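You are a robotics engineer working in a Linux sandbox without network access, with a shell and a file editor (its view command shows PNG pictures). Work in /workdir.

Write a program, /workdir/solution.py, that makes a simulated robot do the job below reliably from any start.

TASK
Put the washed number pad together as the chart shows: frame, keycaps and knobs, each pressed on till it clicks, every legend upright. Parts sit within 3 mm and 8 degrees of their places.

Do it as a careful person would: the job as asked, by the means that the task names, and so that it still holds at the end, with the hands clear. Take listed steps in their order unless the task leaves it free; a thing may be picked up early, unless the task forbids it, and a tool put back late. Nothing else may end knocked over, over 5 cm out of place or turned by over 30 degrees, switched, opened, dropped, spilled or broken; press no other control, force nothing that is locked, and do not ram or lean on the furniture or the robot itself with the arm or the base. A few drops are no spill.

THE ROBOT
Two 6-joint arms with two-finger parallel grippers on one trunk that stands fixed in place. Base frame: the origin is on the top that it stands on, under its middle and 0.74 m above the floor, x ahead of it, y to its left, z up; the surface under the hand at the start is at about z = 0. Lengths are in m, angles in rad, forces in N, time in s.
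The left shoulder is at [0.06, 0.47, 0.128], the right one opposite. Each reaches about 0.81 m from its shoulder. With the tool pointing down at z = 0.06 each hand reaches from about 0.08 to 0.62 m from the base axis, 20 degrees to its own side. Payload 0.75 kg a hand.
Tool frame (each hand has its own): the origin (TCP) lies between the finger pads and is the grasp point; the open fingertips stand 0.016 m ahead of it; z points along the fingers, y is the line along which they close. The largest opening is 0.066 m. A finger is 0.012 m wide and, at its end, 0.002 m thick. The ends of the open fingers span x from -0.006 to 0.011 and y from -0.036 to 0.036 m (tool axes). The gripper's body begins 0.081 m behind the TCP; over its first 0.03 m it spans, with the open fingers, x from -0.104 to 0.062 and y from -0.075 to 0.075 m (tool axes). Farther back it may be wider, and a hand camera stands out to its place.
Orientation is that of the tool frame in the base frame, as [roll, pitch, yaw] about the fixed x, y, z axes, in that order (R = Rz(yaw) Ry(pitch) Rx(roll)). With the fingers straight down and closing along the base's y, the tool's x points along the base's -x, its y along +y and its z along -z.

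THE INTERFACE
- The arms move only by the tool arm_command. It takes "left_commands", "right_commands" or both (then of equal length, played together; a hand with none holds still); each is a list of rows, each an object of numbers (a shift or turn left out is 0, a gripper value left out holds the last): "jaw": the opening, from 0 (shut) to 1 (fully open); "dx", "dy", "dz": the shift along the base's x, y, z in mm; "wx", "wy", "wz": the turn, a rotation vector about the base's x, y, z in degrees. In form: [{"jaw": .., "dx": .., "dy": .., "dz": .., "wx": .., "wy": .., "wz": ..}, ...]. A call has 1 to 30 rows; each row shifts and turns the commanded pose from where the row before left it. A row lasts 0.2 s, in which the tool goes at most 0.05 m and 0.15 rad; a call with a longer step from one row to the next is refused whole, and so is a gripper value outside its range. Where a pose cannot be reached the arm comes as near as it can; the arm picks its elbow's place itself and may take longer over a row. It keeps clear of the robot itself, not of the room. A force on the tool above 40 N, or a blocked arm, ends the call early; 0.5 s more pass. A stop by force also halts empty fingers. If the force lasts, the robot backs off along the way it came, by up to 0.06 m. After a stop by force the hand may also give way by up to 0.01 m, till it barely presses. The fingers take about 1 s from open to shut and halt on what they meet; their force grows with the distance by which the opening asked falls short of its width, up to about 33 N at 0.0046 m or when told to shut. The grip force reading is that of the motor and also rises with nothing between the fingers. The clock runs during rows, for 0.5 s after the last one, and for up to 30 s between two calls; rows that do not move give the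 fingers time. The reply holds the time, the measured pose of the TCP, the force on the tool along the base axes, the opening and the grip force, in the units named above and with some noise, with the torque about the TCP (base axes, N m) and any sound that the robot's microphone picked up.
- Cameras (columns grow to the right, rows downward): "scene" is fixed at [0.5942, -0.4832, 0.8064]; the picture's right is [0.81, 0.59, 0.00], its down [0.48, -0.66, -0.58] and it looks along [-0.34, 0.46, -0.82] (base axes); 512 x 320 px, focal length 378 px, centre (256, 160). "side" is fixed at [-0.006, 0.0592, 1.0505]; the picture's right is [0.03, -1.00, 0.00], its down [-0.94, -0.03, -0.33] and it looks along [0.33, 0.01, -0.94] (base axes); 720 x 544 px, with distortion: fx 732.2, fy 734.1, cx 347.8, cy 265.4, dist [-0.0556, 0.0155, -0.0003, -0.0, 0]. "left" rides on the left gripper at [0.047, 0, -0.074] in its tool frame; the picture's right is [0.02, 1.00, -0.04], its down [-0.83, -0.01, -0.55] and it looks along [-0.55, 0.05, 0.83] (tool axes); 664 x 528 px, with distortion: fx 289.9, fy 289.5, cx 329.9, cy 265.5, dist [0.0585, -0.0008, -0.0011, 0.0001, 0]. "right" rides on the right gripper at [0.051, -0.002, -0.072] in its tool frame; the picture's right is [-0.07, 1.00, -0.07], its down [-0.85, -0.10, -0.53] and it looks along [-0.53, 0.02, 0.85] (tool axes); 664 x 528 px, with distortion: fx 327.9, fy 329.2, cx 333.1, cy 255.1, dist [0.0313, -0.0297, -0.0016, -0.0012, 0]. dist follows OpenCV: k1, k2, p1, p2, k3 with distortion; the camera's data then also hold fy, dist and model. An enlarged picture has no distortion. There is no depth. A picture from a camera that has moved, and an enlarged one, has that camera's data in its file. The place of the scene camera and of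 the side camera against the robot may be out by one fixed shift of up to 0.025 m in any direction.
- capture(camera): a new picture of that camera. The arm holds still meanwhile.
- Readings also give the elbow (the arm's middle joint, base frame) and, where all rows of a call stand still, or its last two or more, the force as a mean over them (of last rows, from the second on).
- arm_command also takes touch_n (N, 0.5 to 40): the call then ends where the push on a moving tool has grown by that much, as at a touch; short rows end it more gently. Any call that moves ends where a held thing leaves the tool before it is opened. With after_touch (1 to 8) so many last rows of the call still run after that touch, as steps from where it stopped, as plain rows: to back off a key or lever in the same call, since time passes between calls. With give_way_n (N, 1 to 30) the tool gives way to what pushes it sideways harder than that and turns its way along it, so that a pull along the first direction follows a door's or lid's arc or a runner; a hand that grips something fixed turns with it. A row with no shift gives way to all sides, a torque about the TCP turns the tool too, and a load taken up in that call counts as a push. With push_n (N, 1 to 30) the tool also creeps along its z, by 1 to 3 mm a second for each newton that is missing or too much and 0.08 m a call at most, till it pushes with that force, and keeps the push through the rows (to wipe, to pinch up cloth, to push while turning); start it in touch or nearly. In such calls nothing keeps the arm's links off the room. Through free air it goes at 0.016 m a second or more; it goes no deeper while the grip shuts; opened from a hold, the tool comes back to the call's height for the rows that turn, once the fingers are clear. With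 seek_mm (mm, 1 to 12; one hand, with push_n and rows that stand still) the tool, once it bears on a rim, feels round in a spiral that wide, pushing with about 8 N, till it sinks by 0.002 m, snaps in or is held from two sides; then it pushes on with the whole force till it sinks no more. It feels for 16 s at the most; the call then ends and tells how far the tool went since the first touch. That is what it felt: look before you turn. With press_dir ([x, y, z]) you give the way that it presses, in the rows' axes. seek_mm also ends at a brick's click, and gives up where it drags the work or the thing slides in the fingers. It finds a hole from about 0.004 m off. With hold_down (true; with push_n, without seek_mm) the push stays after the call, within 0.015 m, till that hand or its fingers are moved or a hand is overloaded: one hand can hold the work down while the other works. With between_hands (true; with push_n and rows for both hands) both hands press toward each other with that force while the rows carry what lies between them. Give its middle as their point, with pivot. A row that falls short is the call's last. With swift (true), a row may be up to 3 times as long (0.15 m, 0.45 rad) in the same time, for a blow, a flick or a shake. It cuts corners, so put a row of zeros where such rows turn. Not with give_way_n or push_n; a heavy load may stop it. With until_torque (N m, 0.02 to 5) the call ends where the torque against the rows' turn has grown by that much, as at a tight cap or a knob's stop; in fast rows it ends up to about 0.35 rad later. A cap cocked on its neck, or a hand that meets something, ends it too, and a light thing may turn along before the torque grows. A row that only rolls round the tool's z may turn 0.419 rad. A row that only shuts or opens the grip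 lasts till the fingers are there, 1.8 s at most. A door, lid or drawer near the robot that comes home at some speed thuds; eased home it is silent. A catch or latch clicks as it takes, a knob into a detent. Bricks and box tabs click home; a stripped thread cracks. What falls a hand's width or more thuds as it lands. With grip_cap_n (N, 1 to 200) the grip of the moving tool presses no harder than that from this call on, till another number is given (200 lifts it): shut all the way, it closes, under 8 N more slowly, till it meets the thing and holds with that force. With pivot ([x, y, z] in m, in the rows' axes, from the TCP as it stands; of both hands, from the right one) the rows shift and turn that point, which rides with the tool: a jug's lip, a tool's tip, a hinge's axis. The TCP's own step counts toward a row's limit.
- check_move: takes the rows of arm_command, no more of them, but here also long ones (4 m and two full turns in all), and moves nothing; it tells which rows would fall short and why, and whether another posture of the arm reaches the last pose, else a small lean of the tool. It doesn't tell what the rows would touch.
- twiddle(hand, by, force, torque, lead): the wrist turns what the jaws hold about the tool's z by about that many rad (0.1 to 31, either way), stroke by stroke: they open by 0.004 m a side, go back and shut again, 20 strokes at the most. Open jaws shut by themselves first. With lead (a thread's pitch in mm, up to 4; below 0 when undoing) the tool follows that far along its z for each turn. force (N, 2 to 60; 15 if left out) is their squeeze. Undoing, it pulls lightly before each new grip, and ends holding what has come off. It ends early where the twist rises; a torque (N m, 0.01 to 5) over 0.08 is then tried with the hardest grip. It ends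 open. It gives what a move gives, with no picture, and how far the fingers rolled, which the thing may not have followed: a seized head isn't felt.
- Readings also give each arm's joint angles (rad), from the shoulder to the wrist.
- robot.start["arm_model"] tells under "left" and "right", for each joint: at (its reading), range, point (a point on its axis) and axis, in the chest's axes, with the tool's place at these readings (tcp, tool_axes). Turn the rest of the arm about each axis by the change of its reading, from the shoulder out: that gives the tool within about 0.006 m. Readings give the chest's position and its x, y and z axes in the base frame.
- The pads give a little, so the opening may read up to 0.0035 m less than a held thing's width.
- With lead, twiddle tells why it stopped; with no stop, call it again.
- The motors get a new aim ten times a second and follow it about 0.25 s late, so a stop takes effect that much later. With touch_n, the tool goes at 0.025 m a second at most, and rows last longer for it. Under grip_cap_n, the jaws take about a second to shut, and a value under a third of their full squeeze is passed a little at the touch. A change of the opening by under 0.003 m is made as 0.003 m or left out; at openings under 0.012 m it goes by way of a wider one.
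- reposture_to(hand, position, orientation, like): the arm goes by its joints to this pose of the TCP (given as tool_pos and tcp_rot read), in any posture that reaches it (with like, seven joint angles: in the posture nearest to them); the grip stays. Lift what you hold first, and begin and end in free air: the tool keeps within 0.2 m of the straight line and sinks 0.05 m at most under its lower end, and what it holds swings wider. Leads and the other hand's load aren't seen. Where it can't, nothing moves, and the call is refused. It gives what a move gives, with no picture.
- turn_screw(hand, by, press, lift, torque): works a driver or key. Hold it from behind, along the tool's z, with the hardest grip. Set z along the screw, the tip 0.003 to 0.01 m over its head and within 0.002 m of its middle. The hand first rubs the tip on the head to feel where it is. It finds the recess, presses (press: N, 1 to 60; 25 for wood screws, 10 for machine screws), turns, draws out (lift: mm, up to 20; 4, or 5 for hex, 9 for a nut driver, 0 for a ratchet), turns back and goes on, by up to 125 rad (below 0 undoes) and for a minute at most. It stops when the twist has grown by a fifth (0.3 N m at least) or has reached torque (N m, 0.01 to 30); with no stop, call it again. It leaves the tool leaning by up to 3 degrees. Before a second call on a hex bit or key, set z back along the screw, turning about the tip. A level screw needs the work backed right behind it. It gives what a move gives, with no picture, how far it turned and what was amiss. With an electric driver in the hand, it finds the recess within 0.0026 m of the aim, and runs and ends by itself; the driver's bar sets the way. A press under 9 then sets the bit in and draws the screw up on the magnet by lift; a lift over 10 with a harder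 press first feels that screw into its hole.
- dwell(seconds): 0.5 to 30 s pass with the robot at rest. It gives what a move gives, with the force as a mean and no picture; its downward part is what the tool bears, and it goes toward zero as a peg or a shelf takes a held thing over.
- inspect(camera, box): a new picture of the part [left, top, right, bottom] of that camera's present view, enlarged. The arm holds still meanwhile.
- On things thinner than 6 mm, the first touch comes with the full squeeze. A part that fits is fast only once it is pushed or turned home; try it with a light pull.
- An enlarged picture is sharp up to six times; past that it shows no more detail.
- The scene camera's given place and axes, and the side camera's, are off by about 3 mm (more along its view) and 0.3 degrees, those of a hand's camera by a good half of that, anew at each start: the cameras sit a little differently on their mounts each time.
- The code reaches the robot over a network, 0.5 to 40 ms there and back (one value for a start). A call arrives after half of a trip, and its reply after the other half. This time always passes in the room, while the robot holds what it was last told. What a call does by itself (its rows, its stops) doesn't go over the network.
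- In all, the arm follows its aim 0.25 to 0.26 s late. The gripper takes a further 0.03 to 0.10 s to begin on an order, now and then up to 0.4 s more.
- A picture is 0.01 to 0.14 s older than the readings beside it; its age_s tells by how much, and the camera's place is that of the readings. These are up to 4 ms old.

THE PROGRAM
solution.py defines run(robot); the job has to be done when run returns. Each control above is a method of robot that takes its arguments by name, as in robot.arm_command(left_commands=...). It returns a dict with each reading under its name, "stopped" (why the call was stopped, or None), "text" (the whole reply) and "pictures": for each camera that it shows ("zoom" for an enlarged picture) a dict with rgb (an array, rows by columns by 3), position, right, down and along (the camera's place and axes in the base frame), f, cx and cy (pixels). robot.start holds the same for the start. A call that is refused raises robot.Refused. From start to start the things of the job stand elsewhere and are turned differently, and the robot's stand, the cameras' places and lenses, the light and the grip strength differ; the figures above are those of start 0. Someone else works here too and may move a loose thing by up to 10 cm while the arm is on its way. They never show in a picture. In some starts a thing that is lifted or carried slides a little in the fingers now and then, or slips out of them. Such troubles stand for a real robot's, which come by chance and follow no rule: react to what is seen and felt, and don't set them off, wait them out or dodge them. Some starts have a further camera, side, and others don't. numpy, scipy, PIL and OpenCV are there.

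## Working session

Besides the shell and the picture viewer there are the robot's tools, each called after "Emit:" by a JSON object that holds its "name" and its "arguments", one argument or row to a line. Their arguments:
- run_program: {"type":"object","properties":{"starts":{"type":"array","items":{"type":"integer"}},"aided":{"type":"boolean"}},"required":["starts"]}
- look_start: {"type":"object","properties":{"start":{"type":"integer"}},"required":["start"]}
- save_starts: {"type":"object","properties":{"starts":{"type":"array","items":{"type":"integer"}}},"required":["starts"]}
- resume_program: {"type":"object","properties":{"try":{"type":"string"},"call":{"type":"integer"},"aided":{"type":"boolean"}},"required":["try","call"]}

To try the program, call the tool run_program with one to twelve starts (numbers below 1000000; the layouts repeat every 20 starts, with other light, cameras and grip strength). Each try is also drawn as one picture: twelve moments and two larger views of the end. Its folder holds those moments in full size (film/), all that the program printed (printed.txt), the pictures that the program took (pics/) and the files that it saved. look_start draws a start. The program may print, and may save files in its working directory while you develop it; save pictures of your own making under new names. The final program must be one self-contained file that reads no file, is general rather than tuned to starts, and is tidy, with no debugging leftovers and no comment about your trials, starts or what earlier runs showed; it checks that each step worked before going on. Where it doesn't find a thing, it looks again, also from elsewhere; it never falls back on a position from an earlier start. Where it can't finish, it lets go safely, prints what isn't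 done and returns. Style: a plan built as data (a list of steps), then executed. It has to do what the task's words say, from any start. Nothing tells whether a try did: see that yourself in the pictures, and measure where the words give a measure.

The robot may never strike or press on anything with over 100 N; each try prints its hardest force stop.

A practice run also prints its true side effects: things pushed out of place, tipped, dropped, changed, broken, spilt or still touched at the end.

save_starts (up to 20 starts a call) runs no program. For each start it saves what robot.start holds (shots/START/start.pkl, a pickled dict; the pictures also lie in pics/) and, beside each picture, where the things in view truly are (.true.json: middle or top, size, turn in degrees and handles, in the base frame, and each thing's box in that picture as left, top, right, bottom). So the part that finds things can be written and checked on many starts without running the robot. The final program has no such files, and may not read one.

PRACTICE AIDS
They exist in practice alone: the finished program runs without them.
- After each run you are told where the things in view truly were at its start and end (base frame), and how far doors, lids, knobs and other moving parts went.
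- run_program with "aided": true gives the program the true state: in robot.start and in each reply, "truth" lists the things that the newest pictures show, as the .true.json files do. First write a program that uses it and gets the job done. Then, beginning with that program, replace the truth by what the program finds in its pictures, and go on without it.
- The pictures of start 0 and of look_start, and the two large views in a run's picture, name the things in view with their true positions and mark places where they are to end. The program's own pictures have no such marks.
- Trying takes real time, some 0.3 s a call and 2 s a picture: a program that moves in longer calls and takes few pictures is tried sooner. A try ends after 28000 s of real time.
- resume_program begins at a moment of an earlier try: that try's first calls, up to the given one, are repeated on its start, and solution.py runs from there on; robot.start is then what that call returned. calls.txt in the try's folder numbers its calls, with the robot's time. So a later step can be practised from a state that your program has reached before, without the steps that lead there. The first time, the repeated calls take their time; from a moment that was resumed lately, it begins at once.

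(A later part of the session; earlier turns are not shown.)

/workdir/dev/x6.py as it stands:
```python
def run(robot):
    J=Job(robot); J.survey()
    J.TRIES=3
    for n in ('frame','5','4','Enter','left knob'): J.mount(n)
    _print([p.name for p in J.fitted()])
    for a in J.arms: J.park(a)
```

```bash
cd /workdir; cat runs/012_start2/notes.txt | cut -c1-220
```

```text
[118] cal [0.1 -0.0 0.5 -1.6 -1.2 0.9 -0.0 -0.0 0.3 0.1 -0.3 -3.2] [11.6 -6.5 10.3] -1.55 -3.09 n 12 rms [1.7 1.4 1.1 1.8 2.1 0.4]
[118] stock missing [] s 0.94
[118] ===== frame t 28.40
[118] choose left at [302.0 204.0 -7.5] pt [-41.4 23.5 1.5] lean 0 cost 0.00 1.01 None
[124]    see True [0.6 1.8 0.6 -0.0 0.3 -1.4] share 0.87
[128]     settle [0.4 0.7 -1.2] -> [-0.3 0.0 -0.0] [-0.2 -0.4 0.4] 2
[129]     gap 0.00 7.70
[134]    see True [0.0 0.1 0.1 0.6 0.3 0.4] share 0.93
[135]    pad True [1.0 -0.2 0.7 -0.1 0.2 0.1] share 1.00
[137]    see True [-0.1 -0.0 0.0 0.0 -0.0 -0.1] share 0.84
[138]    pad True [0.3 -0.1 0.5 -0.0 -0.1 -0.1] share 1.00
[142]     settle [-1.6 -0.1 -0.6] -> [0.3 0.2 0.3] [0.1 0.1 -0.3] 4
[144]    see True [0.0 -0.1 2.0 -0.5 -1.2 -0.1] share 0.72
[145]    pad True [-0.2 -0.4 0.2 0.0 0.1 -0.0] share 0.91
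[150]     settle [-0.5 -0.1 2.4] -> [-0.1 -0.2 -0.4] [-0.7 -1.4 -0.1] 5
[151]     down [0.1 0.6 3.1 -1.3 0.2 -0.1] F [8.4 0.8 11.3]
[152]     down [0.1 0.6 3.1 -1.3 0.2 -0.1] F [-11.6 3.3 4.9]
[153]     down [0.1 0.7 2.2 -1.0 -0.0 -0.0] F [9.3 3.2 15.9]
[154]     down [0.1 0.6 2.2 -1.0 -0.1 0.0] F [6.9 2.4 16.7]
[155]     gap 12.20 11.90
[158]    see True [3.1 1.0 0.9 -0.1 -0.1 -0.7] share 0.81
[159]    pad True [3.7 1.0 -0.1 0.0 -0.4 -0.7] share 0.91
[159]   on_seat True [-0.6 -0.0 1.5 -0.1 0.3 -0.1]
[162]    pad True [0.5 1.1 0.9 0.2 -1.1 0.1] share 0.95
[164]     settle [1.8 1.5 -0.3] -> [0.5 0.8 -0.7] [-0.1 -0.4 -0.1] 1
[165]     press 8 [-1.2 -0.4 -0.9] F [16.9 -0.8 18.1] False
[166]     press 17 [-1.2 -0.5 -0.9] F [9.4 -0.6 23.9] False
[167]    arm_command stopped in row 4 (left hand): the force on the tool passed its limit at 40 N (the readings are from after the stop); the commanded pose is now the measured one ['stopped in row 4 (left hand): the for
[167] !! the left arm stopped: stopped in row 4 (left hand): the force on the tool passed its limit at 40 N (the readings are from after the stop); the commanded pose is now the measured one
[168]   on_seat False [-1.1 -1.2 0.6 -0.3 1.4 -0.1]
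[168] choose left at [273.4 9.9 15.2] pt [-41.4 23.5 1.5] lean 0 cost 2.00 1.01 None
[171]    see True [0.1 0.3 0.1 0.4 0.1 -0.1] share 0.84
[178]     settle [-1.4 -2.2 -3.3] -> [-1.4 0.4 -3.1] [0.9 1.0 -0.3] 5
[179]     gap 0.00 7.70
[184]    see True [-0.3 1.2 3.5 0.7 1.2 0.7] share 0.73
[185]    pad True [-0.2 0.8 -2.0 -0.0 1.4 1.0] share 1.00
[187]    see True [-0.5 -0.2 -0.2 0.0 -0.4 0.3] share 0.59
[188]    pad True [0.7 -4.2 0.0 0.1 0.1 0.5] share 0.71
[193]     settle [-3.2 -0.1 -4.3] -> [-0.2 -0.6 -0.1] [0.0 -0.3 -0.5] 5
[195]    see False [0.0 0.0 0.0 0.0 0.0 0.0] share 0.54
[195] !! frame isn't in the hand as it should be
[200]     press 1 [0.4 -0.3 5.7] F [-1.2 -2.1 23.0] False
[201]     gap 12.20 11.50
[204]    see True [0.7 -0.9 1.3 0.8 -0.1 -0.2] share 0.91
[204] choose left at [301.1 180.2 -6.1] pt [41.4 -2.8 1.5] lean 0 cost 0.00 1.05 None
[207]    see True [-0.4 -0.8 -0.5 -0.5 0.2 -0.0] share 0.87
[212]     settle [3.9 -2.7 1.2] -> [-0.9 0.7 0.9] [-1.1 -1.0 0.5] 3
[213]     gap 0.00 7.70
[219]    see True [0.6 1.6 2.9 -1.1 -1.3 -0.2] share 0.78
[220]    pad True [-0.8 -1.4 2.9 -0.3 -0.5 -1.5] share 1.00
[222]    see True [-0.2 0.7 -0.5 0.7 0.1 0.1] share 0.87
[223]    pad True [0.1 0.1 -0.5 0.1 0.3 -0.0] share 0.93
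[229]     settle [1.1 -0.3 13.0] -> [0.2 -0.4 1.0] [-1.9 -0.5 0.1] 6
[231]    see True [-0.2 0.0 -0.8 -0.0 -0.0 -0.0] share 0.93
[232]    pad True [-0.3 -0.3 -0.4 -0.1 0.5 -0.0] share 0.98
[234]     settle [-2.4 2.2 -15.1] -> [0.3 -0.1 0.4] [2.4 0.8 -0.2] 2
[235]     down [-0.4 -0.3 3.0 1.3 -2.5 0.1] F [25.6 -0.1 0.4]
[236]     down [-0.2 -0.1 1.3 1.6 -2.8 0.1] F [23.6 0.2 1.6]
[237]     down [0.2 0.2 1.0 1.6 -2.9 0.1] F [21.7 -0.5 3.8]
[238]     down [-0.2 -0.1 0.9 1.6 -3.0 0.1] F [22.7 -0.4 2.8]
[239]     gap 12.20 11.90
[242]    see True [-0.0 -0.6 1.2 -0.4 -0.0 0.2] share 0.85
[243]    pad True [-0.9 -0.1 -0.7 -0.1 0.1 -0.0] share 0.91
[243]   on_seat True [0.8 -0.5 2.4 -0.3 -0.1 0.2]
[246]    pad True [2.4 -0.1 0.8 -0.2 -1.1 -0.0] share 0.84
[248]     settle [-0.4 0.7 -2.1] -> [0.1 -1.0 2.2] [-0.2 0.2 -0.2] 1
[249]     press 8 [-1.0 0.3 -0.4] F [11.4 -0.1 17.1] False
[250]     press 17 [-1.0 0.3 -0.4] F [4.7 1.6 25.1] False
[251]    arm_command stopped in row 4 (left hand): the force on the tool passed its limit at 40 N (the readings are from after the stop); the commanded pose is now the measured one ['stopped in row 4 (left hand): the for
[251] !! the left arm stopped: stopped in row 4 (left hand): the force on the tool passed its limit at 40 N (the readings are from after the stop); the commanded pose is now the measured one
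[252] ===== 5 t 36.30
[252] choose right at [248.6 -156.5 -13.0] pt [0.0 0.0 6.1] lean 0 cost 0.00 0.37 None
[257]    see True [3.1 1.5 5.9 0.7 0.2 -0.1] share 0.94
[261]     settle [-1.1 -0.4 -1.6] -> [0.9 -0.3 -0.3] [0.4 0.0 -0.2] 2
[262]     gap 0.00 13.60
[267]    see True [-0.1 1.0 -0.1 2.1 0.3 -0.1] share 0.86
[268]    pad True [-6.3 0.8 -3.3 0.2 1.5 0.0] share 0.70
[270]    see True [-0.0 0.0 0.1 -0.0 0.1 -0.2] share 0.91
[271]    pad True [0.4 0.2 2.1 -0.2 0.1 -0.0] share 0.82
[279]     settle [-1.3 -1.2 -0.8] -> [-0.5 -0.2 -0.6] [0.4 0.1 0.1] 8
[280]     down [1.2 -0.7 6.2 0.1 -0.5 -0.1] F [11.4 -0.6 3.2]
[281]     down [0.3 -0.3 6.0 0.2 -0.2 -0.1] F [6.9 0.3 4.1]
[282]     down [0.0 -0.1 5.4 0.2 -0.1 -0.1] F [2.0 0.5 9.1]
[283]     down [-0.8 0.1 7.0 0.1 -0.2 -0.0] F [-20.6 -0.1 -2.5]
[284]     gap 17.10 16.80
[287]    see True [-1.1 -0.3 -1.6 1.2 -0.9 -0.4] share 0.90
[288]    pad True [7.3 -0.3 0.3 0.8 -1.2 0.0] share 0.76
[288]   on_seat False [-8.3 0.0 5.7 0.3 0.2 -0.4]
[288] !! 5 sits askew
[288]   on_seat False [-8.3 0.0 5.7 0.3 0.2 -0.4]
[288] choose left at [272.4 23.9 19.2] pt [0.0 0.0 6.1] lean 0 cost 2.00 0.44 None
[293]    see True [1.4 -0.7 0.6 -1.0 -0.8 0.3] share 0.90
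[295]     settle [0.4 -0.1 -0.4] -> [0.4 -0.1 -0.4] [-0.2 -0.1 -0.4] 0
[296]     gap 0.00 13.60
[301]    see True [0.0 -0.1 -0.3 0.0 -0.0 -0.1] share 0.79
[302]    pad True [-2.6 2.0 -0.4 0.2 0.3 0.1] share 0.62
[304]    see True [-0.1 0.0 -0.8 1.5 -2.5 -0.7] share 0.81
[305]    pad True [0.1 -2.9 0.6 -0.7 -0.0 -0.1] share 0.81
[308]     settle [-0.6 0.2 -0.3] -> [0.0 -0.2 0.5] [2.8 1.8 0.8] 3
[309]     down [-1.3 -0.6 5.1 2.3 -2.6 -0.7] F [11.2 0.3 4.1]
[310]     down [-1.1 -0.7 4.4 2.3 -2.6 -0.7] F [-2.5 0.4 3.6]
[311]     down [-0.5 -0.1 3.2 2.4 -2.7 -0.7] F [1.0 0.7 7.9]
[312]     down [-0.8 -0.3 3.7 2.0 -2.1 -0.8] F [-18.6 0.3 -1.1]
[313]     gap 17.10 17.50
[316]    see True [-0.8 -0.4 -0.1 -0.3 -0.8 0.1] share 0.90
[317]    pad True [-0.7 -0.2 -0.6 0.0 0.1 0.0] share 0.82
[317]   on_seat True [-0.1 -0.2 7.7 -0.3 -0.8 0.0]
[321]     settle [-0.5 0.9 -4.0] -> [-0.1 -0.2 -0.4] [0.4 0.0 -0.2] 1
[322]    arm_command None ['heard: snap']
[322]     press 8 [-1.6 0.2 1.0] F [4.5 -0.3 17.5] True
[325]    see True [0.1 -0.1 -1.6 -0.1 0.3 -0.0] share 0.85
[326]    pad True [0.2 -0.2 0.0 -0.1 0.1 -0.0] share 0.81
[326]   on_seat True [-0.1 -0.1 6.1 -0.3 -0.6 0.1]
[326] ===== 4 t 39.14
[326] choose right at [105.2 -193.0 -11.7] pt [0.0 0.0 6.1] lean 0 cost 0.00 0.22 None
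[331]    see True [2.4 3.0 4.6 -0.0 -0.7 -0.3] share 0.92
[334]     settle [1.1 0.5 -1.1] -> [-0.6 0.4 0.5] [0.6 -0.5 -0.3] 1
[335]     gap 0.00 14.00
[340]    see True [0.1 0.1 0.8 0.3 -1.7 -0.2] share 0.86
[341]    pad True [-0.2 0.7 0.1 0.3 -0.0 0.0] share 0.77
[343]    see False [0.0 0.0 0.0 0.0 0.0 0.0] share 0.54
[343] !! 4 isn't in the hand as it should be
[348]     press 1 [-2.5 -0.8 0.4] F [-12.2 -0.3 7.5] False
[349]     gap 17.50 16.80
[352]    see True [-1.2 4.9 0.3 0.1 0.0 0.3] share 0.88
[353] choose right at [161.2 -4.9 -7.2] pt [0.0 0.0 6.1] lean 0 cost 0.00 0.22 None
[356]    see True [0.2 -0.2 0.0 0.1 -0.1 -0.1] share 0.94
[358]     settle [-0.6 -0.0 -0.7] -> [-0.6 -0.0 -0.7] [0.2 0.1 0.2] 0
[359]     gap 0.00 13.60
[364]    see True [0.3 0.1 0.1 0.1 -0.5 -0.0] share 0.81
[365]    pad True [-0.3 -0.5 -0.2 -0.0 0.1 0.1] share 0.80
[367]    see True [0.6 0.0 0.4 -0.1 -2.8 0.0] share 0.51
[368]    pad True [0.0 0.2 0.3 -0.1 0.0 -0.0] share 0.77
[372]     settle [-0.0 0.8 5.8] -> [0.4 -0.3 -0.2] [3.5 -0.4 0.0] 4
[373]     down [-0.2 0.0 7.7 0.2 -3.3 -0.0] F [20.9 -0.2 1.1]
[374]     down [0.0 -0.2 5.3 0.2 -3.3 -0.0] F [10.4 0.5 -0.6]
[375]     down [-0.0 0.0 4.2 0.2 -3.2 -0.0] F [8.0 1.1 0.4]
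[376]     down [0.1 0.0 8.2 0.1 -3.4 0.1] F [-10.1 0.1 -5.4]
[377]     gap 17.10 16.80
[380]    see True [-1.1 -0.1 -0.1 -0.2 1.8 -0.2] share 0.72
[381]    pad True [-0.7 -0.0 -0.3 0.1 -0.1 -0.2] share 0.75
[381]   on_seat True [-0.5 -0.2 7.5 -0.2 1.9 0.1]
[387]     settle [-0.1 -0.1 -2.5] -> [-0.6 0.0 1.4] [0.4 0.1 0.1] 3
[388]     press 8 [0.6 -0.3 1.7] F [2.5 -0.7 16.3] False
[389]    arm_command None ['heard: snap']
[389]     press 17 [0.5 -0.1 0.5] F [13.8 -1.6 26.9] True
[392]    see True [-0.3 -0.3 -1.6 0.0 -0.2 -0.7] share 0.83
[393]    pad True [-0.1 -0.4 -0.3 0.0 0.0 0.0] share 0.72
[393]   on_seat True [-0.7 -0.0 6.2 -0.3 1.7 -0.7]
[393] ===== Enter t 43.51
[393] choose left at [238.2 321.0 -9.5] pt [0.0 0.0 6.1] lean 0 cost 0.00 0.46 None
[398]    see False [0.0 0.0 0.0 0.0 0.0 0.0] share 0.95
[398] !! Enter isn't where it was
[461] stock missing [] s 0.94
[461] choose left at [238.0 321.3 -9.5] pt [0.0 0.0 6.1] lean 0 cost 0.00 0.46 None
[466]    see False [0.0 0.0 0.0 0.0 0.0 0.0] share 0.96
[466] !! Enter isn't where it was
[529] stock missing [] s 0.94
[529] choose left at [238.3 321.3 -9.5] pt [0.0 0.0 6.1] lean 0 cost 0.00 0.46 None
[534]    see True [-3.0 1.8 2.1 0.6 -0.6 -0.2] share 0.99
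[537]     settle [0.5 0.2 -1.4] -> [-0.3 -0.2 0.1] [-0.2 0.3 -0.4] 1
[538]     gap 0.00 13.60
[544]    see True [0.1 0.3 -0.7 -0.6 -0.3 0.1] share 0.71
[545]    pad True [-0.1 0.6 0.8 -0.1 -0.7 0.2] share 0.77
[547]    see True [0.0 -0.0 -0.1 0.3 -0.5 -0.1] share 0.87
[548]    pad True [-0.1 0.3 -0.0 0.3 0.1 -0.1] share 0.74
[552]     settle [-4.9 -0.4 4.2] -> [-0.1 0.4 -0.4] [-0.4 -0.6 0.6] 4
[553]     down [1.0 1.0 9.7 -0.5 -0.0 -0.5] F [15.3 -0.4 2.2]
[554]     down [1.0 0.9 9.3 -0.3 -0.5 -0.5] F [17.3 1.3 7.0]
[555]     down [1.0 0.8 9.2 0.0 -1.0 -0.5] F [18.0 0.9 9.8]
[556]     down [1.0 0.8 9.2 0.3 -1.3 -0.4] F [17.7 0.1 10.3]
[557]     gap 16.40 16.10
[560]    see True [0.1 2.5 -6.5 -0.7 1.1 -3.3] share 0.95
[561]    pad True [2.9 -5.8 -0.7 -0.3 -0.3 -3.2] share 0.79
[561]   on_seat False [-1.8 9.6 1.1 -0.5 1.5 -0.1]
[561] !! Enter sits askew
[562] ===== left knob t 77.37
[565] choose right at [121.7 -101.8 -23.8] pt [0.0 0.0 5.6] lean 0 cost 0.00 0.37 None
[568]    see False [0.0 0.0 0.0 0.0 0.0 0.0] share 0.41
[568] !! left knob isn't where it was
[633] stock missing ['Enter'] s 0.94
[634] choose right at [122.1 -102.0 -24.1] pt [0.0 0.0 5.6] lean 0 cost 0.00 0.37 None
[637]    see False [0.0 0.0 0.0 0.0 0.0 0.0] share 0.06
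[637] !! left knob isn't where it was
[702] stock missing ['Enter'] s 0.94
[705] choose left at [122.1 -102.1 -23.8] pt [0.0 0.0 5.6] lean 0 cost 0.11 0.37 None
[708]    see False [0.0 0.0 0.0 0.0 0.0 0.0] share 0.17
[708] !! left knob isn't where it was
[711] real 682.32 cpu 112.40
```

```bash
cd /workdir && ls && wc -l src/*.py dev/dbg.py dev/x6.py && cat mk.sh && cat src/a_geom.py src/b_hand.py src/c_view.py
```

```text
__pycache__
dev
mk.sh
mont.py
pics
runs
shots
solution.py
src
start0
v
   87 src/a_geom.py
   33 src/b_hand.py
  186 src/c_view.py
  209 src/d_aparts.py
  223 src/d_arm.py
   81 src/e_room.py
  115 src/f_survey.py
  206 src/g_bench.py
  298 src/h_job.py
   86 dev/dbg.py
    6 dev/x6.py
 1530 total
#!/bin/bash
# mk.sh extra files...
cd /workdir; cat src/[a-y]*_*.py "$@" dev/dbg.py > solution.py; python3 -m py_compile solution.py
import base64
import zlib

import cv2
import numpy as np
from scipy.optimize import least_squares
from scipy.spatial.transform import Rotation

MM = 0.001
DEG = np.pi / 180
UP = np.array([0.0, 0.0, 1.0])


# ---------------------------------------------------------------- poses

def rot(vector):
    return cv2.Rodrigues(np.asarray(vector, float))[0]


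def rotvec(R):
    return Rotation.from_matrix(R).as_rotvec()


def rz(angle):
    return rot([0, 0, angle])


def pose(R=np.eye(3), p=(0, 0, 0)):
    T = np.eye(4)
    T[:3, :3], T[:3, 3] = R, p
    return T


def shift(x=0.0, y=0.0, z=0.0):
    return pose(p=(x, y, z))


def inv(T):
    return pose(T[:3, :3].T, -T[:3, :3].T @ T[:3, 3])


def act(T, points):
    return np.asarray(points, float) @ T[:3, :3].T + T[:3, 3]


def norm(v):
    return np.linalg.norm(v, axis=-1)


def unit(v):
    return v / np.maximum(norm(v), 1e-12)[..., None]


def wrap(angle, period=2 * np.pi):
    return (angle + period / 2) % period - period / 2


def yaw_of(T):
    return np.arctan2(T[1, 0] - T[0, 1], T[0, 0] + T[1, 1])


def tilt_of(T):
    return np.arccos(np.clip(abs(T[2, 2]), 0, 1))


def turned(T, angle):
    return pose(rz(angle) @ T[:3, :3], T[:3, 3])


def level(T):
    return pose(rz(yaw_of(T)), T[:3, 3])


def ring(radius, z=0.0, centre=(0, 0), n=16):
    a = np.arange(n) * 2 * np.pi / n
    return np.c_[centre[0] + radius * np.cos(a), centre[1] + radius * np.sin(a), np.full(n, z)]


def oblong(x0, x1, y0, y1, z):
    return np.array([[x0, y0, z], [x1, y0, z], [x1, y1, z], [x0, y1, z]], float)


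def from_box(points, corners):
    """How far points lie outside the box round these corners, seen from above; below zero inside it."""
    return np.maximum(corners.min(0) - points, points - corners.max(0))[..., :2].max(-1)


# ---------------------------------------------------------------- the hand

WIDE = 66 * MM
TIP = np.array([2.5, 0, 16]) * MM
SQUEEZE = 2.3 * MM
HAND = np.vstack([np.linspace(a, b, 4) * [1, side, 1] * MM for side in (1, -1) for a, b in (
    ((-6, 18, 16), (-25, 60, -66)), ((11, 18, 16), (28, 60, -66)), ((-28, 77, -69), (30, 77, -69)),
    ((-28, 77, -81), (-104, 32, -81)), ((30, 77, -69), (66, 22, -62)), ((-104, 0, -81), (-104, 32, -125)),
    ((-28, 77, -110), (-45, 45, -200)), ((62, 45, -110), (45, 45, -200)))])


def fingertips(gap):
    """The edges of the fingertips that the hand's camera sees against the room, in the tool frame."""
    near, far, outer = np.array([[9.3, -0.15, 16], [-1.1, -0.15, 16], [9.3, 1.45, 16]]) * MM + [0, gap / 2, 0]
    back = np.array([[-2.7, 0.85, -12], [2.7, 4.5, -12]]) * MM
    shape = Shape()
    for side in ([1, 1, 1], [1, -1, 1]):
        shape.add(np.array([near, far, near, outer]) * side,
                  np.array([far, far + back[0], outer, outer + back[1]]) * side, -UP, -UP)
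    return shape


def finger_hulls(gap):
    points = np.array([[10, -0.7, 16], [-1.8, -0.7, 16], [10, 2, 16], [22, 21, -34], [27, 60, -45],
                       [-23, 3, -69], [0, 60, -69]]) * MM + [0, gap / 2, 0]
    return points, points * [1, -1, 1]


def hold(point, yaw, lean=0.0):
    """The tool pose with the fingertips at a point, pointing down, leaning about the line along which they close."""
    return pose(rz(yaw) @ rot([0, np.pi + lean, 0]), point) @ shift(*-TIP)


# ---------------------------------------------------------------- fitting edge models to pictures

class Shape:
    """Edges of a solid, each with the normals of the two faces that meet in it."""

    def __init__(self):
        self.ends, self.faces, self.smooth = np.zeros((0, 2, 3)), np.zeros((0, 2, 3)), np.zeros(0, bool)

    def add(self, a, b, face=UP, other=UP, smooth=False):
        a, b, face, other = np.broadcast_arrays(a, b, face, other)
        self.ends = np.r_[self.ends, np.stack([a, b], 1)]
        self.faces = np.r_[self.faces, np.stack([face, other], 1)]
        self.smooth = np.r_[self.smooth, np.full(len(a), smooth)]
        return self

    def loop(self, points):
        return self.add(points, np.roll(points, -1, 0))

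    def wall(self, low, high, smooth=False):
        """The wall between two loops: anticlockwise round a solid, clockwise round a hole."""
        out = unit(np.cross(np.roll(low, -1, 0) - low, high - low))
        self.add(high, np.roll(high, -1, 0), out, UP).add(low, np.roll(low, -1, 0), out, -UP)
        return self.add(low, high, out, np.roll(out, 1, 0), smooth)

    def seen_from(self, eye):
        front = (self.faces * unit(eye - self.ends.mean(1))[:, None]).sum(2) > 0
        return self.ends[np.where(self.smooth, front[:, 0] != front[:, 1], front.any(1))]


class View:
    """An undistorted picture. `pose` is its camera's; `clear` marks the pixels that the hand doesn't hide."""

    def __init__(self, picture, camera):
        self.rgb = cv2.GaussianBlur(np.asarray(picture["rgb"], np.float32), (0, 0), 0.7)
        self.tone = np.sqrt(self.rgb + 4)
        self.f, self.c = picture["f"], np.array([picture["cx"], picture["cy"]])
        self.pose = camera
        self.clear = np.ones(self.rgb.shape[:2], np.uint8)

    def project(self, points):
        X = act(inv(self.pose), points)
        return X[..., :2] / np.maximum(X[..., 2:], 1e-3) * self.f + self.c

    def rays(self, pixels):
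        xy = (np.asarray(pixels, float) - self.c) / self.f
        return np.concatenate([xy, np.ones_like(xy[..., :1])], -1) @ self.pose[:3, :3].T

    def on_plane(self, pixels, z):
        rays = self.rays(pixels)
        return self.pose[:3, 3] + rays * (z - self.pose[2, 3]) / np.minimum(rays[..., 2:], -1e-3)

    def hide(self, points):
        hull = cv2.convexHull(np.clip(self.project(points), -2e4, 2e4).astype(np.int32))
        cv2.fillConvexPoly(self.clear, hull, 0)

    def shows(self, points):
        return sample(self.clear, self.project(points).reshape(1, -1, 2), cv2.BORDER_CONSTANT)[0] > 0

    def flat(self, T, half, size):
        """The square of that half width in the xy plane of T, as seen from straight above."""
        u = ((np.arange(size) + 0.5) / size * 2 - 1) * half
        x, y = np.meshgrid(u, -u)
        return sample(self.rgb, self.project(act(T, np.dstack([x, y, 0 * x]))))

    def pieces(self, shape, T, length):
        """The edges of a shape that show here, cut into pieces about that many pixels long."""
        ends = shape.seen_from(act(inv(T), self.pose[:3, 3]))
        px = self.project(act(T, ends))
        count = np.clip(np.round(norm(px[:, 1] - px[:, 0]) / length), 1, 80).astype(int)
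        edge = np.repeat(np.arange(len(ends)), count)
        index = np.concatenate([np.arange(n) for n in count])
        u = (index[:, None] + [0.1, 0.9]) / count[edge, None]
        cut = ends[edge, :1] + u[..., None] * (ends[edge, 1:] - ends[edge, :1])
        return cut[self.shows(act(T, cut)).reshape(-1, 2).all(1)]

    def edges_near(self, px, reach):
        """Looks across each piece for an edge: its place, its normal and its strength."""
        along = px[:, 1] - px[:, 0]
        normal = unit(along)[:, ::-1] * [1, -1]
        steps = np.arange(-reach - 2, reach + 3)
        across = steps[None, :, None] * normal[:, None]
        profile = np.mean([sample(self.tone, (px[:, 0] + u * along)[:, None] + across)
                           for u in np.linspace(0, 1, 9)], 0)
        slope = norm(profile[:, 2:] - profile[:, :-2])
        left, mid, right = slope[:, :-2], slope[:, 1:-1], slope[:, 2:]
        merit = np.sqrt(mid) * (mid >= left) * (mid >= right) / (1 + (steps[2:-2] / reach) ** 2)
        best = np.arange(len(px)), merit.argmax(1)
        bend = np.minimum(left[best] - 2 * mid[best] + right[best], -1e-6)
        offset = best[1] - reach + np.clip(0.5 * (left[best] - right[best]) / bend, -1, 1)
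        return px.mean(1) + offset[:, None] * normal, normal, mid[best] * (merit[best] > 0)


def sample(image, pixels, border=cv2.BORDER_REPLICATE):
    pixels = np.clip(pixels, -3e4, 3e4).astype(np.float32)
    return cv2.remap(image, pixels[..., 0], pixels[..., 1], cv2.INTER_LINEAR, borderMode=border)


def nudged(T, x):
    return T @ pose(rot(x[3:]), x[:3])


def fit(views, shape, T, spread, reaches=(8, 4, 2, 2), prior=None):
    """Moves a shape onto the edges in the views.

    `spread` says how far the pose may be off `prior` (x, y, z and three turns, in its own axes).
    Returns the pose and the share of the shape's edges that was found.
    """
    prior = T if prior is None else prior
    share = 0.0
    for reach in reaches:
        marks = []
        for view in views:
            cut = view.pieces(shape, T, 18)
            if len(cut):
                marks.append((view, cut.mean(1), *view.edges_near(view.project(act(T, cut)), reach)))
        if not marks:
            return T, 0.0
        strength = np.concatenate([mark[4] for mark in marks])

        def misses(T):
            off = inv(prior) @ T
            edges = [((view.project(act(T, P)) - at) * normal).sum(1) for view, P, at, normal, _ in marks]
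            return np.concatenate(edges + [np.r_[off[:3, 3], rotvec(off[:3, :3])] / spread])

        for scale in (0.6, 0.35, 0.25, 0.25):
            miss = misses(T)
            J = np.array([misses(nudged(T, d)) - miss for d in np.eye(6) * 1e-6]).T / 1e-6
            weight = np.r_[np.minimum(strength / 0.4, 1) ** 2 / (1 + (miss[:-6] / (scale * reach)) ** 2), np.ones(6)]
            T = nudged(T, -np.linalg.solve(J.T * weight @ J, J.T * weight @ miss))
        share = np.sum((abs(misses(T)[:-6]) < 1.2) & (strength > 0.12)) / max(len(strength), 12)
    return T, share


def hunt(view, shape, poses, radius, grain=0.45 * MM):
    """Slides the outline of each pose over the picture. Returns (score, shift in pixels, pose), best first."""
    depth = act(inv(view.pose), act(poses[0], shape.ends.mean((0, 1))))[2]
    k = min(1.0, depth / view.f / grain)
    small = cv2.GaussianBlur(cv2.resize(view.tone, None, fx=k, fy=k, interpolation=cv2.INTER_AREA), (0, 0), 0.8)
    r = int(radius * view.f * k / depth) + 1
    gx, gy = (np.pad(cv2.Sobel(small, -1, *d, ksize=1), ((r + 2,) * 2, (r + 2,) * 2, (0, 0))) for d in ((1, 0), (0, 1)))
    found = []
    for T in poses:
        px = (view.project(act(T, view.pieces(shape, T, 22 / k))) + 0.5) * k - 0.5
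        score, total = np.zeros((2 * r + 1, 2 * r + 1), np.float32), 1e-6
        for a, b in px:
            length = float(norm(b - a))
            spots = np.round(np.linspace(a, b, int(length / 4) + 2)).astype(int) + 2
            sx, sy = (sum(g[y:y + 2 * r + 1, x:x + 2 * r + 1] for x, y in spots) for g in (gx, gy))
            tx, ty = (float(t) / len(spots) for t in unit(b - a))
            power = cv2.transform((sx * ty - sy * tx) ** 2, np.ones((1, 3))) ** 0.5
            score += length * power / (power + 0.35)
            total += length
        _, best, _, at = cv2.minMaxLoc(score)
        found.append((best / total, (np.array(at) - r) / k, T))
    return sorted(found, key=lambda item: -item[0])


def slid(view, T, pixels, height=0.0):
    """The pose moved level so that its point at that height shifts by so many pixels."""
    point = act(T, [0, 0, height])
    return shift(*(view.on_plane(view.project(point) + pixels, point[2]) - point)) @ T


def farther(view, T, factor):
    return shift(*(factor - 1) * (T[:3, 3] - view.pose[:3, 3])) @ T


def locate(view, shape, T, yaws, radius, depth_doubt=0.0, tilt_doubt=0.01):
    """Finds a shape within `radius` of T, turned by one of `yaws`. Returns its pose and the share of edges found."""
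    middle, size = shape.ends.mean((0, 1))[2], norm(shape.ends).max()
    depths = 1 + 0.04 * np.arange(-round(depth_doubt / 0.04), round(depth_doubt / 0.04) + 1)
    grain = np.clip(radius / 30, 0.45 * MM, max(size / 70, 0.6 * MM))
    rough = hunt(view, shape, [farther(view, turned(T, a), d) for a in yaws for d in depths], radius, grain)
    results = []
    for _, pixels, T in rough[:3]:
        T = slid(view, T, pixels, middle)
        near = [farther(view, turned(T, a * DEG), d) for a in (-2, 0, 2) for d in (0.96, 0.98, 1, 1.02, 1.04)]
        _, pixels, T = hunt(view, shape, near, 3 * grain, 0.6 * grain)[0]
        reach = int(np.clip((0.4 * MM + size / 80) * view.f / norm(T[:3, 3] - view.pose[:3, 3]), 2, 9))
        spread = np.array([0.005, 0.005, 0.005, tilt_doubt, tilt_doubt, 0.1])
        results.append(fit([view], shape, slid(view, T, pixels, middle), spread, (reach, max(2, reach // 2), 2)))
        if results[-1][1] > 0.8:
            break
    return max(results, key=lambda result: result[1])
```

```bash
cd /workdir && cut -c1-220 src/d_aparts.py
```

```text
# ---------------------------------------------------------------- the parts

# The parts' measures are those of a pad with this key pitch; `unit` is what one of them is in metres.
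PITCH = 19.05
KEYS = {"Num": (0, 0), "/": (1, 0), "x": (2, 0), "-": (3, 0),
        "7": (0, 1), "8": (1, 1), "9": (2, 1), "+": (3, 1.5),
        "4": (0, 2), "5": (1, 2), "6": (2, 2),
        "1": (0, 3), "2": (1, 3), "3": (2, 3), "Enter": (3, 3.5),
        "0": (0.5, 4), "Del": (2, 4)}
LIGHT_INK = ("Num", "/", "x", "-", "+", "Enter")
SHAFTS = {"left knob": (-21.8, 65.6), "right knob": (21.8, 65.6)}
PINS = [(x, y) for x in (-43.85, 43.85) for y in (-52.55, 75.5)]
PLATE_HEIGHT = 21.3

# The outlines of the upright legends: loops of x, y bytes in twentieths of a unit, in base 85.
LEGENDS = {
    "Num": ";T_-h<Lv6^^X38W1?Law4;%s;0r~y%_3-fX?fUH- 9~~d)E9oo=E)X*mI1@b!J?Kj4Obb*MSrS|fUFl!vYUpYYWE)l<N)<#LJsvb2Efy#"
           "p mo1eYmgu18qUod;!06EE&@IO<#45x6rz`",
    "/": "9AyS&0%GB|<Fop*{<a=q",
    "x": "A3YpA03qQ$)HBsB@DkJW-sa=x{sJB5Deo%u4-hIYDlz",
    "-": "!#2Yp#vV2vI3YMTHaN#P",
    "7": "I$_0N#Yo3S8%6#X?e^i(;Isj>1k(=m8xcE2",
    "8": "^aKk85dawX7~B=q3(fM)>(b`h<n8A8?Ee ^h^j$6GIj_6)OxM0UY%m>L}?y>_z {bSx;)K|(%$34m?)EeUu(+SD`!|}u8#njTm=ePm27Pu|"
         "LIn_JuGXg0K8xSfQG$=PaGE6I09$o",
    "9": "%AL%NH;y)+%%1 `AG{!6FnF#7atQA3=RMa_6zP1=osWA=soa7 0%GZ3)m6wv!!O7V(*ND~>+}2b4EY!X8UYpJ5ZDLN|IYBx<lo5J%*@!n;<"
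         ")p)4z?x5Gut`*IV3MfB~%+*",
    "+": "`9SwQ_8-+9)C|`N^a%F^_vQ!V3+M|54hSp>E*L5u3?B+U",
    "4": "3_lI>3-H_U+Vu 2x7kSz1hIm3fB$P4z((@Ew(MxFxNxaMC?NFFYqk$EMW",
    "5": "&SJ*}<plN)2M!em8}Sy~3DEM;=-A=o!{Nf+$I;cm=C}a09lJ5gJKa6`I1DKt87BZK=^*Jv?Mg99GfXmICu0",
    "6": "%bv}RH;y=+HlWR* `wImN4+j_j8uc3G7TFHb1kL%+@zm$&>i_Tt {$t}>(@MuD#sA9Q*2w9(2DKcyEyXz4JMuULGY%>kA0H7S0V47p=M&`>"
         "=rQg-_C)|m3`ZI{GCVauE>I*|5@7",
    "1": "6=L>b%tg&E@I&=O_R;dq%+1Qm%d|YSKej&18_gHb",
    "2": "+gr;^#XZF{<1y(z@I?ek5<nF$3mfA0%G|=s!nQcJIMD0T^4}c;F&Z{4Ha#&+B3ln(^<w",
    "3": "_+#Z?)mF(y#W><K?L_xT2}ck?6*Lnj2_5bk?E>%s1^*HH8SNO|5Yzn6>($}s#O1=^$j;cl?6wBA8n`FEF~>O5JLop~Dg_k|B^56oH7YhZGf"
         "5{`5n%",
    "Enter": "E)OshHx)Y(Jqj)f Z5(GDVHjK+QyNt5U+-WHV-jr? GaV@zA`>6~C+|7yL-0rUK>0NDF8D0}NC8R)Ll^ @*CzH-51y!&l%C}+wR;8;}"
             "hr;?F{Yj@a_5T`40 3nvC0{~G@l1P})B3+xr^8u1bO5fB&?8W<5B5G4 l_{0(#O=lM!}q24q57c&qz1nR!3n<*q!6JMq8+6l!5_pT!z"
             "c",
    "0": "{7MH%5J43)7#tY<6W|Qf0?+i&>)GV{<Q?cY@J0 `C{K&&q~E8#Q(|O*2U<!0JIvrEY3FUI2bcKCsGq%",
    "Del": "5Dym_BN{6eE(t6K5(W 7$pcF{}cQL{_q3k4BZ;pDcLsQJ?k*-C*>RD66_HAKKwomHybY^CM5 t}Mwa(k0m%+W*z`%j>`Btm>;O nmd@=#"
           "M;u`-Q(!*?gQ=?<|^7W%sB Q$SHYQQTnKW87msU_b",
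}


class Part:
    """A part to be pressed on. Its origin is in its underside; `pose` is where it was last seen.

    Heights over the pad's plate: it first meets its seat at `meets`, rests loosely at `rests` and is fast at `home`.
    """

    turns = [0.0]
    travel = 0.0
    leeway = 1.3 * MM
    lean_rise = 4 * MM

    def __init__(self, name, unit, centre, height, meets, rests, home):
        self.name, self.unit, self.pose, self.fast, self.failures = name, unit, None, False, 0
        self.centre = np.array(centre[:2]) * unit
        self.height, self.meets, self.rests, self.home = (z * unit for z in (height, meets, rests, home))
        self.hovers, self.stages = 2 * MM, [self.meets + 3 * MM]

    def seat(self, pad, z):
        return pad @ shift(*self.centre, z)

    def corners(self):
        return np.vstack(self.solids)

    def radius(self):
        return norm(self.corners()[:, :2]).max()

    def distance(self, T, points):
        """How far these points are from its footprint at T."""
        return from_box(act(inv(T), points), self.corners())

    def press_points(self):
        return [self.height * UP]

    def measure(self, view, T, radius, turn=0, tilt_doubt=0.01):
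        """Its pose in a view, within that distance and so many degrees of T, or None."""
        yaws = np.linspace(-turn, turn, 1 + 2 * int(turn / 4)) * DEG
        T, share = locate(view, self.shape, T, yaws, radius, 0, tilt_doubt)
        return T if share > 0.55 else None


class Cap(Part):
    def __init__(self, key, unit):
        column, row = KEYS[key]
        super().__init__(key, unit, ((column - 1.5) * PITCH, (2 - row) * PITCH), 12, 10, 7.7, 6.7)
        self.travel = 4 * unit
        x, y = self.stretch = [PITCH * (place % 1) for place in KEYS[key]]
        low, self.top = (oblong(-a - x, a + x, -a - y, a + y, z) * unit for a, z in ((9, 0), (7.05, 12)))
        self.solids = [np.vstack([low, self.top])]
        self.outline, self.shape = Shape().wall(low, self.top), Shape().wall(low, self.top)
        loops = [np.frombuffer(base64.b85decode(text), np.int8).reshape(-1, 2) for text in LEGENDS[key].split()]
        for loop in loops:
            self.shape.loop(np.c_[loop / 20, np.full(len(loop), 12)] * unit)
        ink = cv2.fillPoly(np.zeros((264, 264), np.float32), [loop * [1, -1] + 132 for loop in loops], 1)
        ink = cv2.GaussianBlur(cv2.resize(ink, (44, 44), interpolation=cv2.INTER_AREA), (0, 0), 0.9)
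        self.ink = self.pattern(ink) * (1 if key in LIGHT_INK else -1)

    @staticmethod
    def pattern(image):
        image = image - cv2.GaussianBlur(image, (0, 0), 8)
        return (image - image.mean()) / (image.std() + 1e-6)

    def likeness(self, view, T):
        """How well the top of a cap at T shows this legend, from -1 to 1."""
        face = view.flat(T @ shift(z=self.height), 6.6 * self.unit, 44)[..., 1]
        return np.mean(self.pattern(face) * self.ink)

    def read(self, view, T):
        """The likeness and the pose of the best way round for this legend."""
        quarters = (0, 2) if any(self.stretch) else (0, 1, 2, 3)
        poses = [T @ pose(rz(k * np.pi / 2)) for k in quarters]
        return max(((self.likeness(view, P), P) for P in poses), key=lambda item: item[0])

    def measure(self, view, T, radius, turn=0, tilt_doubt=0.01):
        yaws = np.linspace(-turn, turn, 1 + 2 * int(turn / 5)) * DEG
        for shape in (self.outline, self.shape):
            likeness, seen = self.read(view, locate(view, shape, T, yaws, radius, 0, tilt_doubt)[0])
            if likeness > 0.6:
                seen, _ = fit([view], self.shape, seen, np.array([0.005] * 3 + [tilt_doubt] * 2 + [0.1]), (3, 2))
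                if self.likeness(view, seen) > 0.82:
                    return seen
        return None

    def grips(self):
        """Yields the fingertips' place, the tool's yaw, the width there, and a cost."""
        for k in range(4):
            yield 6.5 * self.unit * UP, k * np.pi / 2, (15.9 + 2 * self.stretch[1 - k % 2]) * self.unit, 0.0


class Knob(Part):
    turns = np.arange(0, 360, 30) * DEG
    leeway = 5 * MM

    def __init__(self, name, unit):
        super().__init__(name, unit, SHAFTS[name], 15, 18, 12, 8)
        low, self.top = ring(8.9, 0, n=24) * unit, ring(8.9, 15, n=24) * unit
        self.solids = [np.vstack([low, self.top])]
        self.shape = Shape().loop(self.top)

    def likeness(self, view, T):
        """How well a plain light disc shows at T, from -1 to 1."""
        face = np.log(view.flat(T @ shift(z=self.height), 12 * self.unit, 48)[..., 0] + 6)
        inside = norm(np.dstack(np.indices(face.shape)) - 23.5) < 17.8
        return np.corrcoef(face.ravel(), inside.ravel())[0, 1]

    def measure(self, view, T, radius, turn=0, tilt_doubt=0.01):
        seen = super().measure(view, T, radius, 0, 0.003)
        return None if seen is None else pose(T[:3, :3], seen[:3, 3])

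    def grips(self):
        for yaw in self.turns:
            yield 6 * self.unit * UP, yaw, 17.8 * self.unit, 0.0


class Frame(Part):
    leeway = 4 * MM
    lean_rise = 7 * MM

    def __init__(self, unit):
        super().__init__("frame", unit, (0, 0), 7.6, 3.5, 0.5, -1.1)
        outer = [oblong(-48.55, 48.55, -57.4, 81.4, z) * unit for z in (0, 7.6)]
        window = [oblong(-39.6, 39.6, -49.05, 49.05, z) * unit for z in (0, 7.6)]
        self.outer, self.window = outer[1], window[1]
        self.stages = [22 * unit, self.meets + 3 * MM]
        self.solids = [np.vstack([loop[[k, k - 1]] for loop in outer + window]) for k in range(4)]
        self.shape = Shape().wall(*outer).wall(*(loop[::-1] for loop in window))
        for centre in SHAFTS.values():
            self.shape.loop(ring(4.12, 7.6, centre) * unit)
        for centre in PINS:
            self.shape.loop(ring(2.02, 7.6, centre, 8) * unit)

    def corners(self):
        return np.vstack([np.linspace(self.outer[k - 1], self.outer[k], 6) for k in range(4)]) - self.height * UP

    def distance(self, T, points):
        return np.maximum(super().distance(T, points), -from_box(act(inv(T), points), self.window))

    def press_points(self):
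        return [np.array([x, y, 7.6]) * self.unit for x, y in ((44.5, 12), (-44.5, 12), (0, 72), (0, -53.5))]

    def grips(self):
        for side in (-1, 1):
            for facing in (-1, 1):
                for y in (-28, -3, 25):
                    yield (np.array([side * 44.08, y, 1.6]) * self.unit, -facing * np.pi / 2, 8.95 * self.unit,
                           abs(y - 11 - 14 * facing) / 40)
            yield np.array([0, -53.2, 1.6]) * self.unit, (1 + side) * np.pi / 2, 8.35 * self.unit, 1.5
            yield np.array([0, 65.2, 1.6]) * self.unit, (1 + side) * np.pi / 2, 32.35 * self.unit, 1.5


def pad_shape(unit, fitted=()):
    """The pad's edges with these parts on it. Its origin is the middle of the keys, on the plate."""
    shape, fitted = Shape(), {part.name: part for part in fitted}
    if "frame" in fitted:
        shape.loop(fitted["frame"].outer + fitted["frame"].home * UP)
        shape.loop(fitted["frame"].window + fitted["frame"].home * UP)
    else:
        shape.loop(oblong(-38.9, 38.9, -48.4, 48.4, 0) * unit).loop(oblong(-48.6, 48.6, -57.2, 80.8, -1.1) * unit)
    for key, (column, row) in KEYS.items():
        if key in fitted:
            shape.loop(act(fitted[key].seat(np.eye(4), fitted[key].home), fitted[key].top))
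        else:
            shape.loop((oblong(-3.3, 3.3, -2.8, 2.8, 6) + [(column - 1.5) * PITCH, (2 - row) * PITCH, 0]) * unit)
    return shape
```

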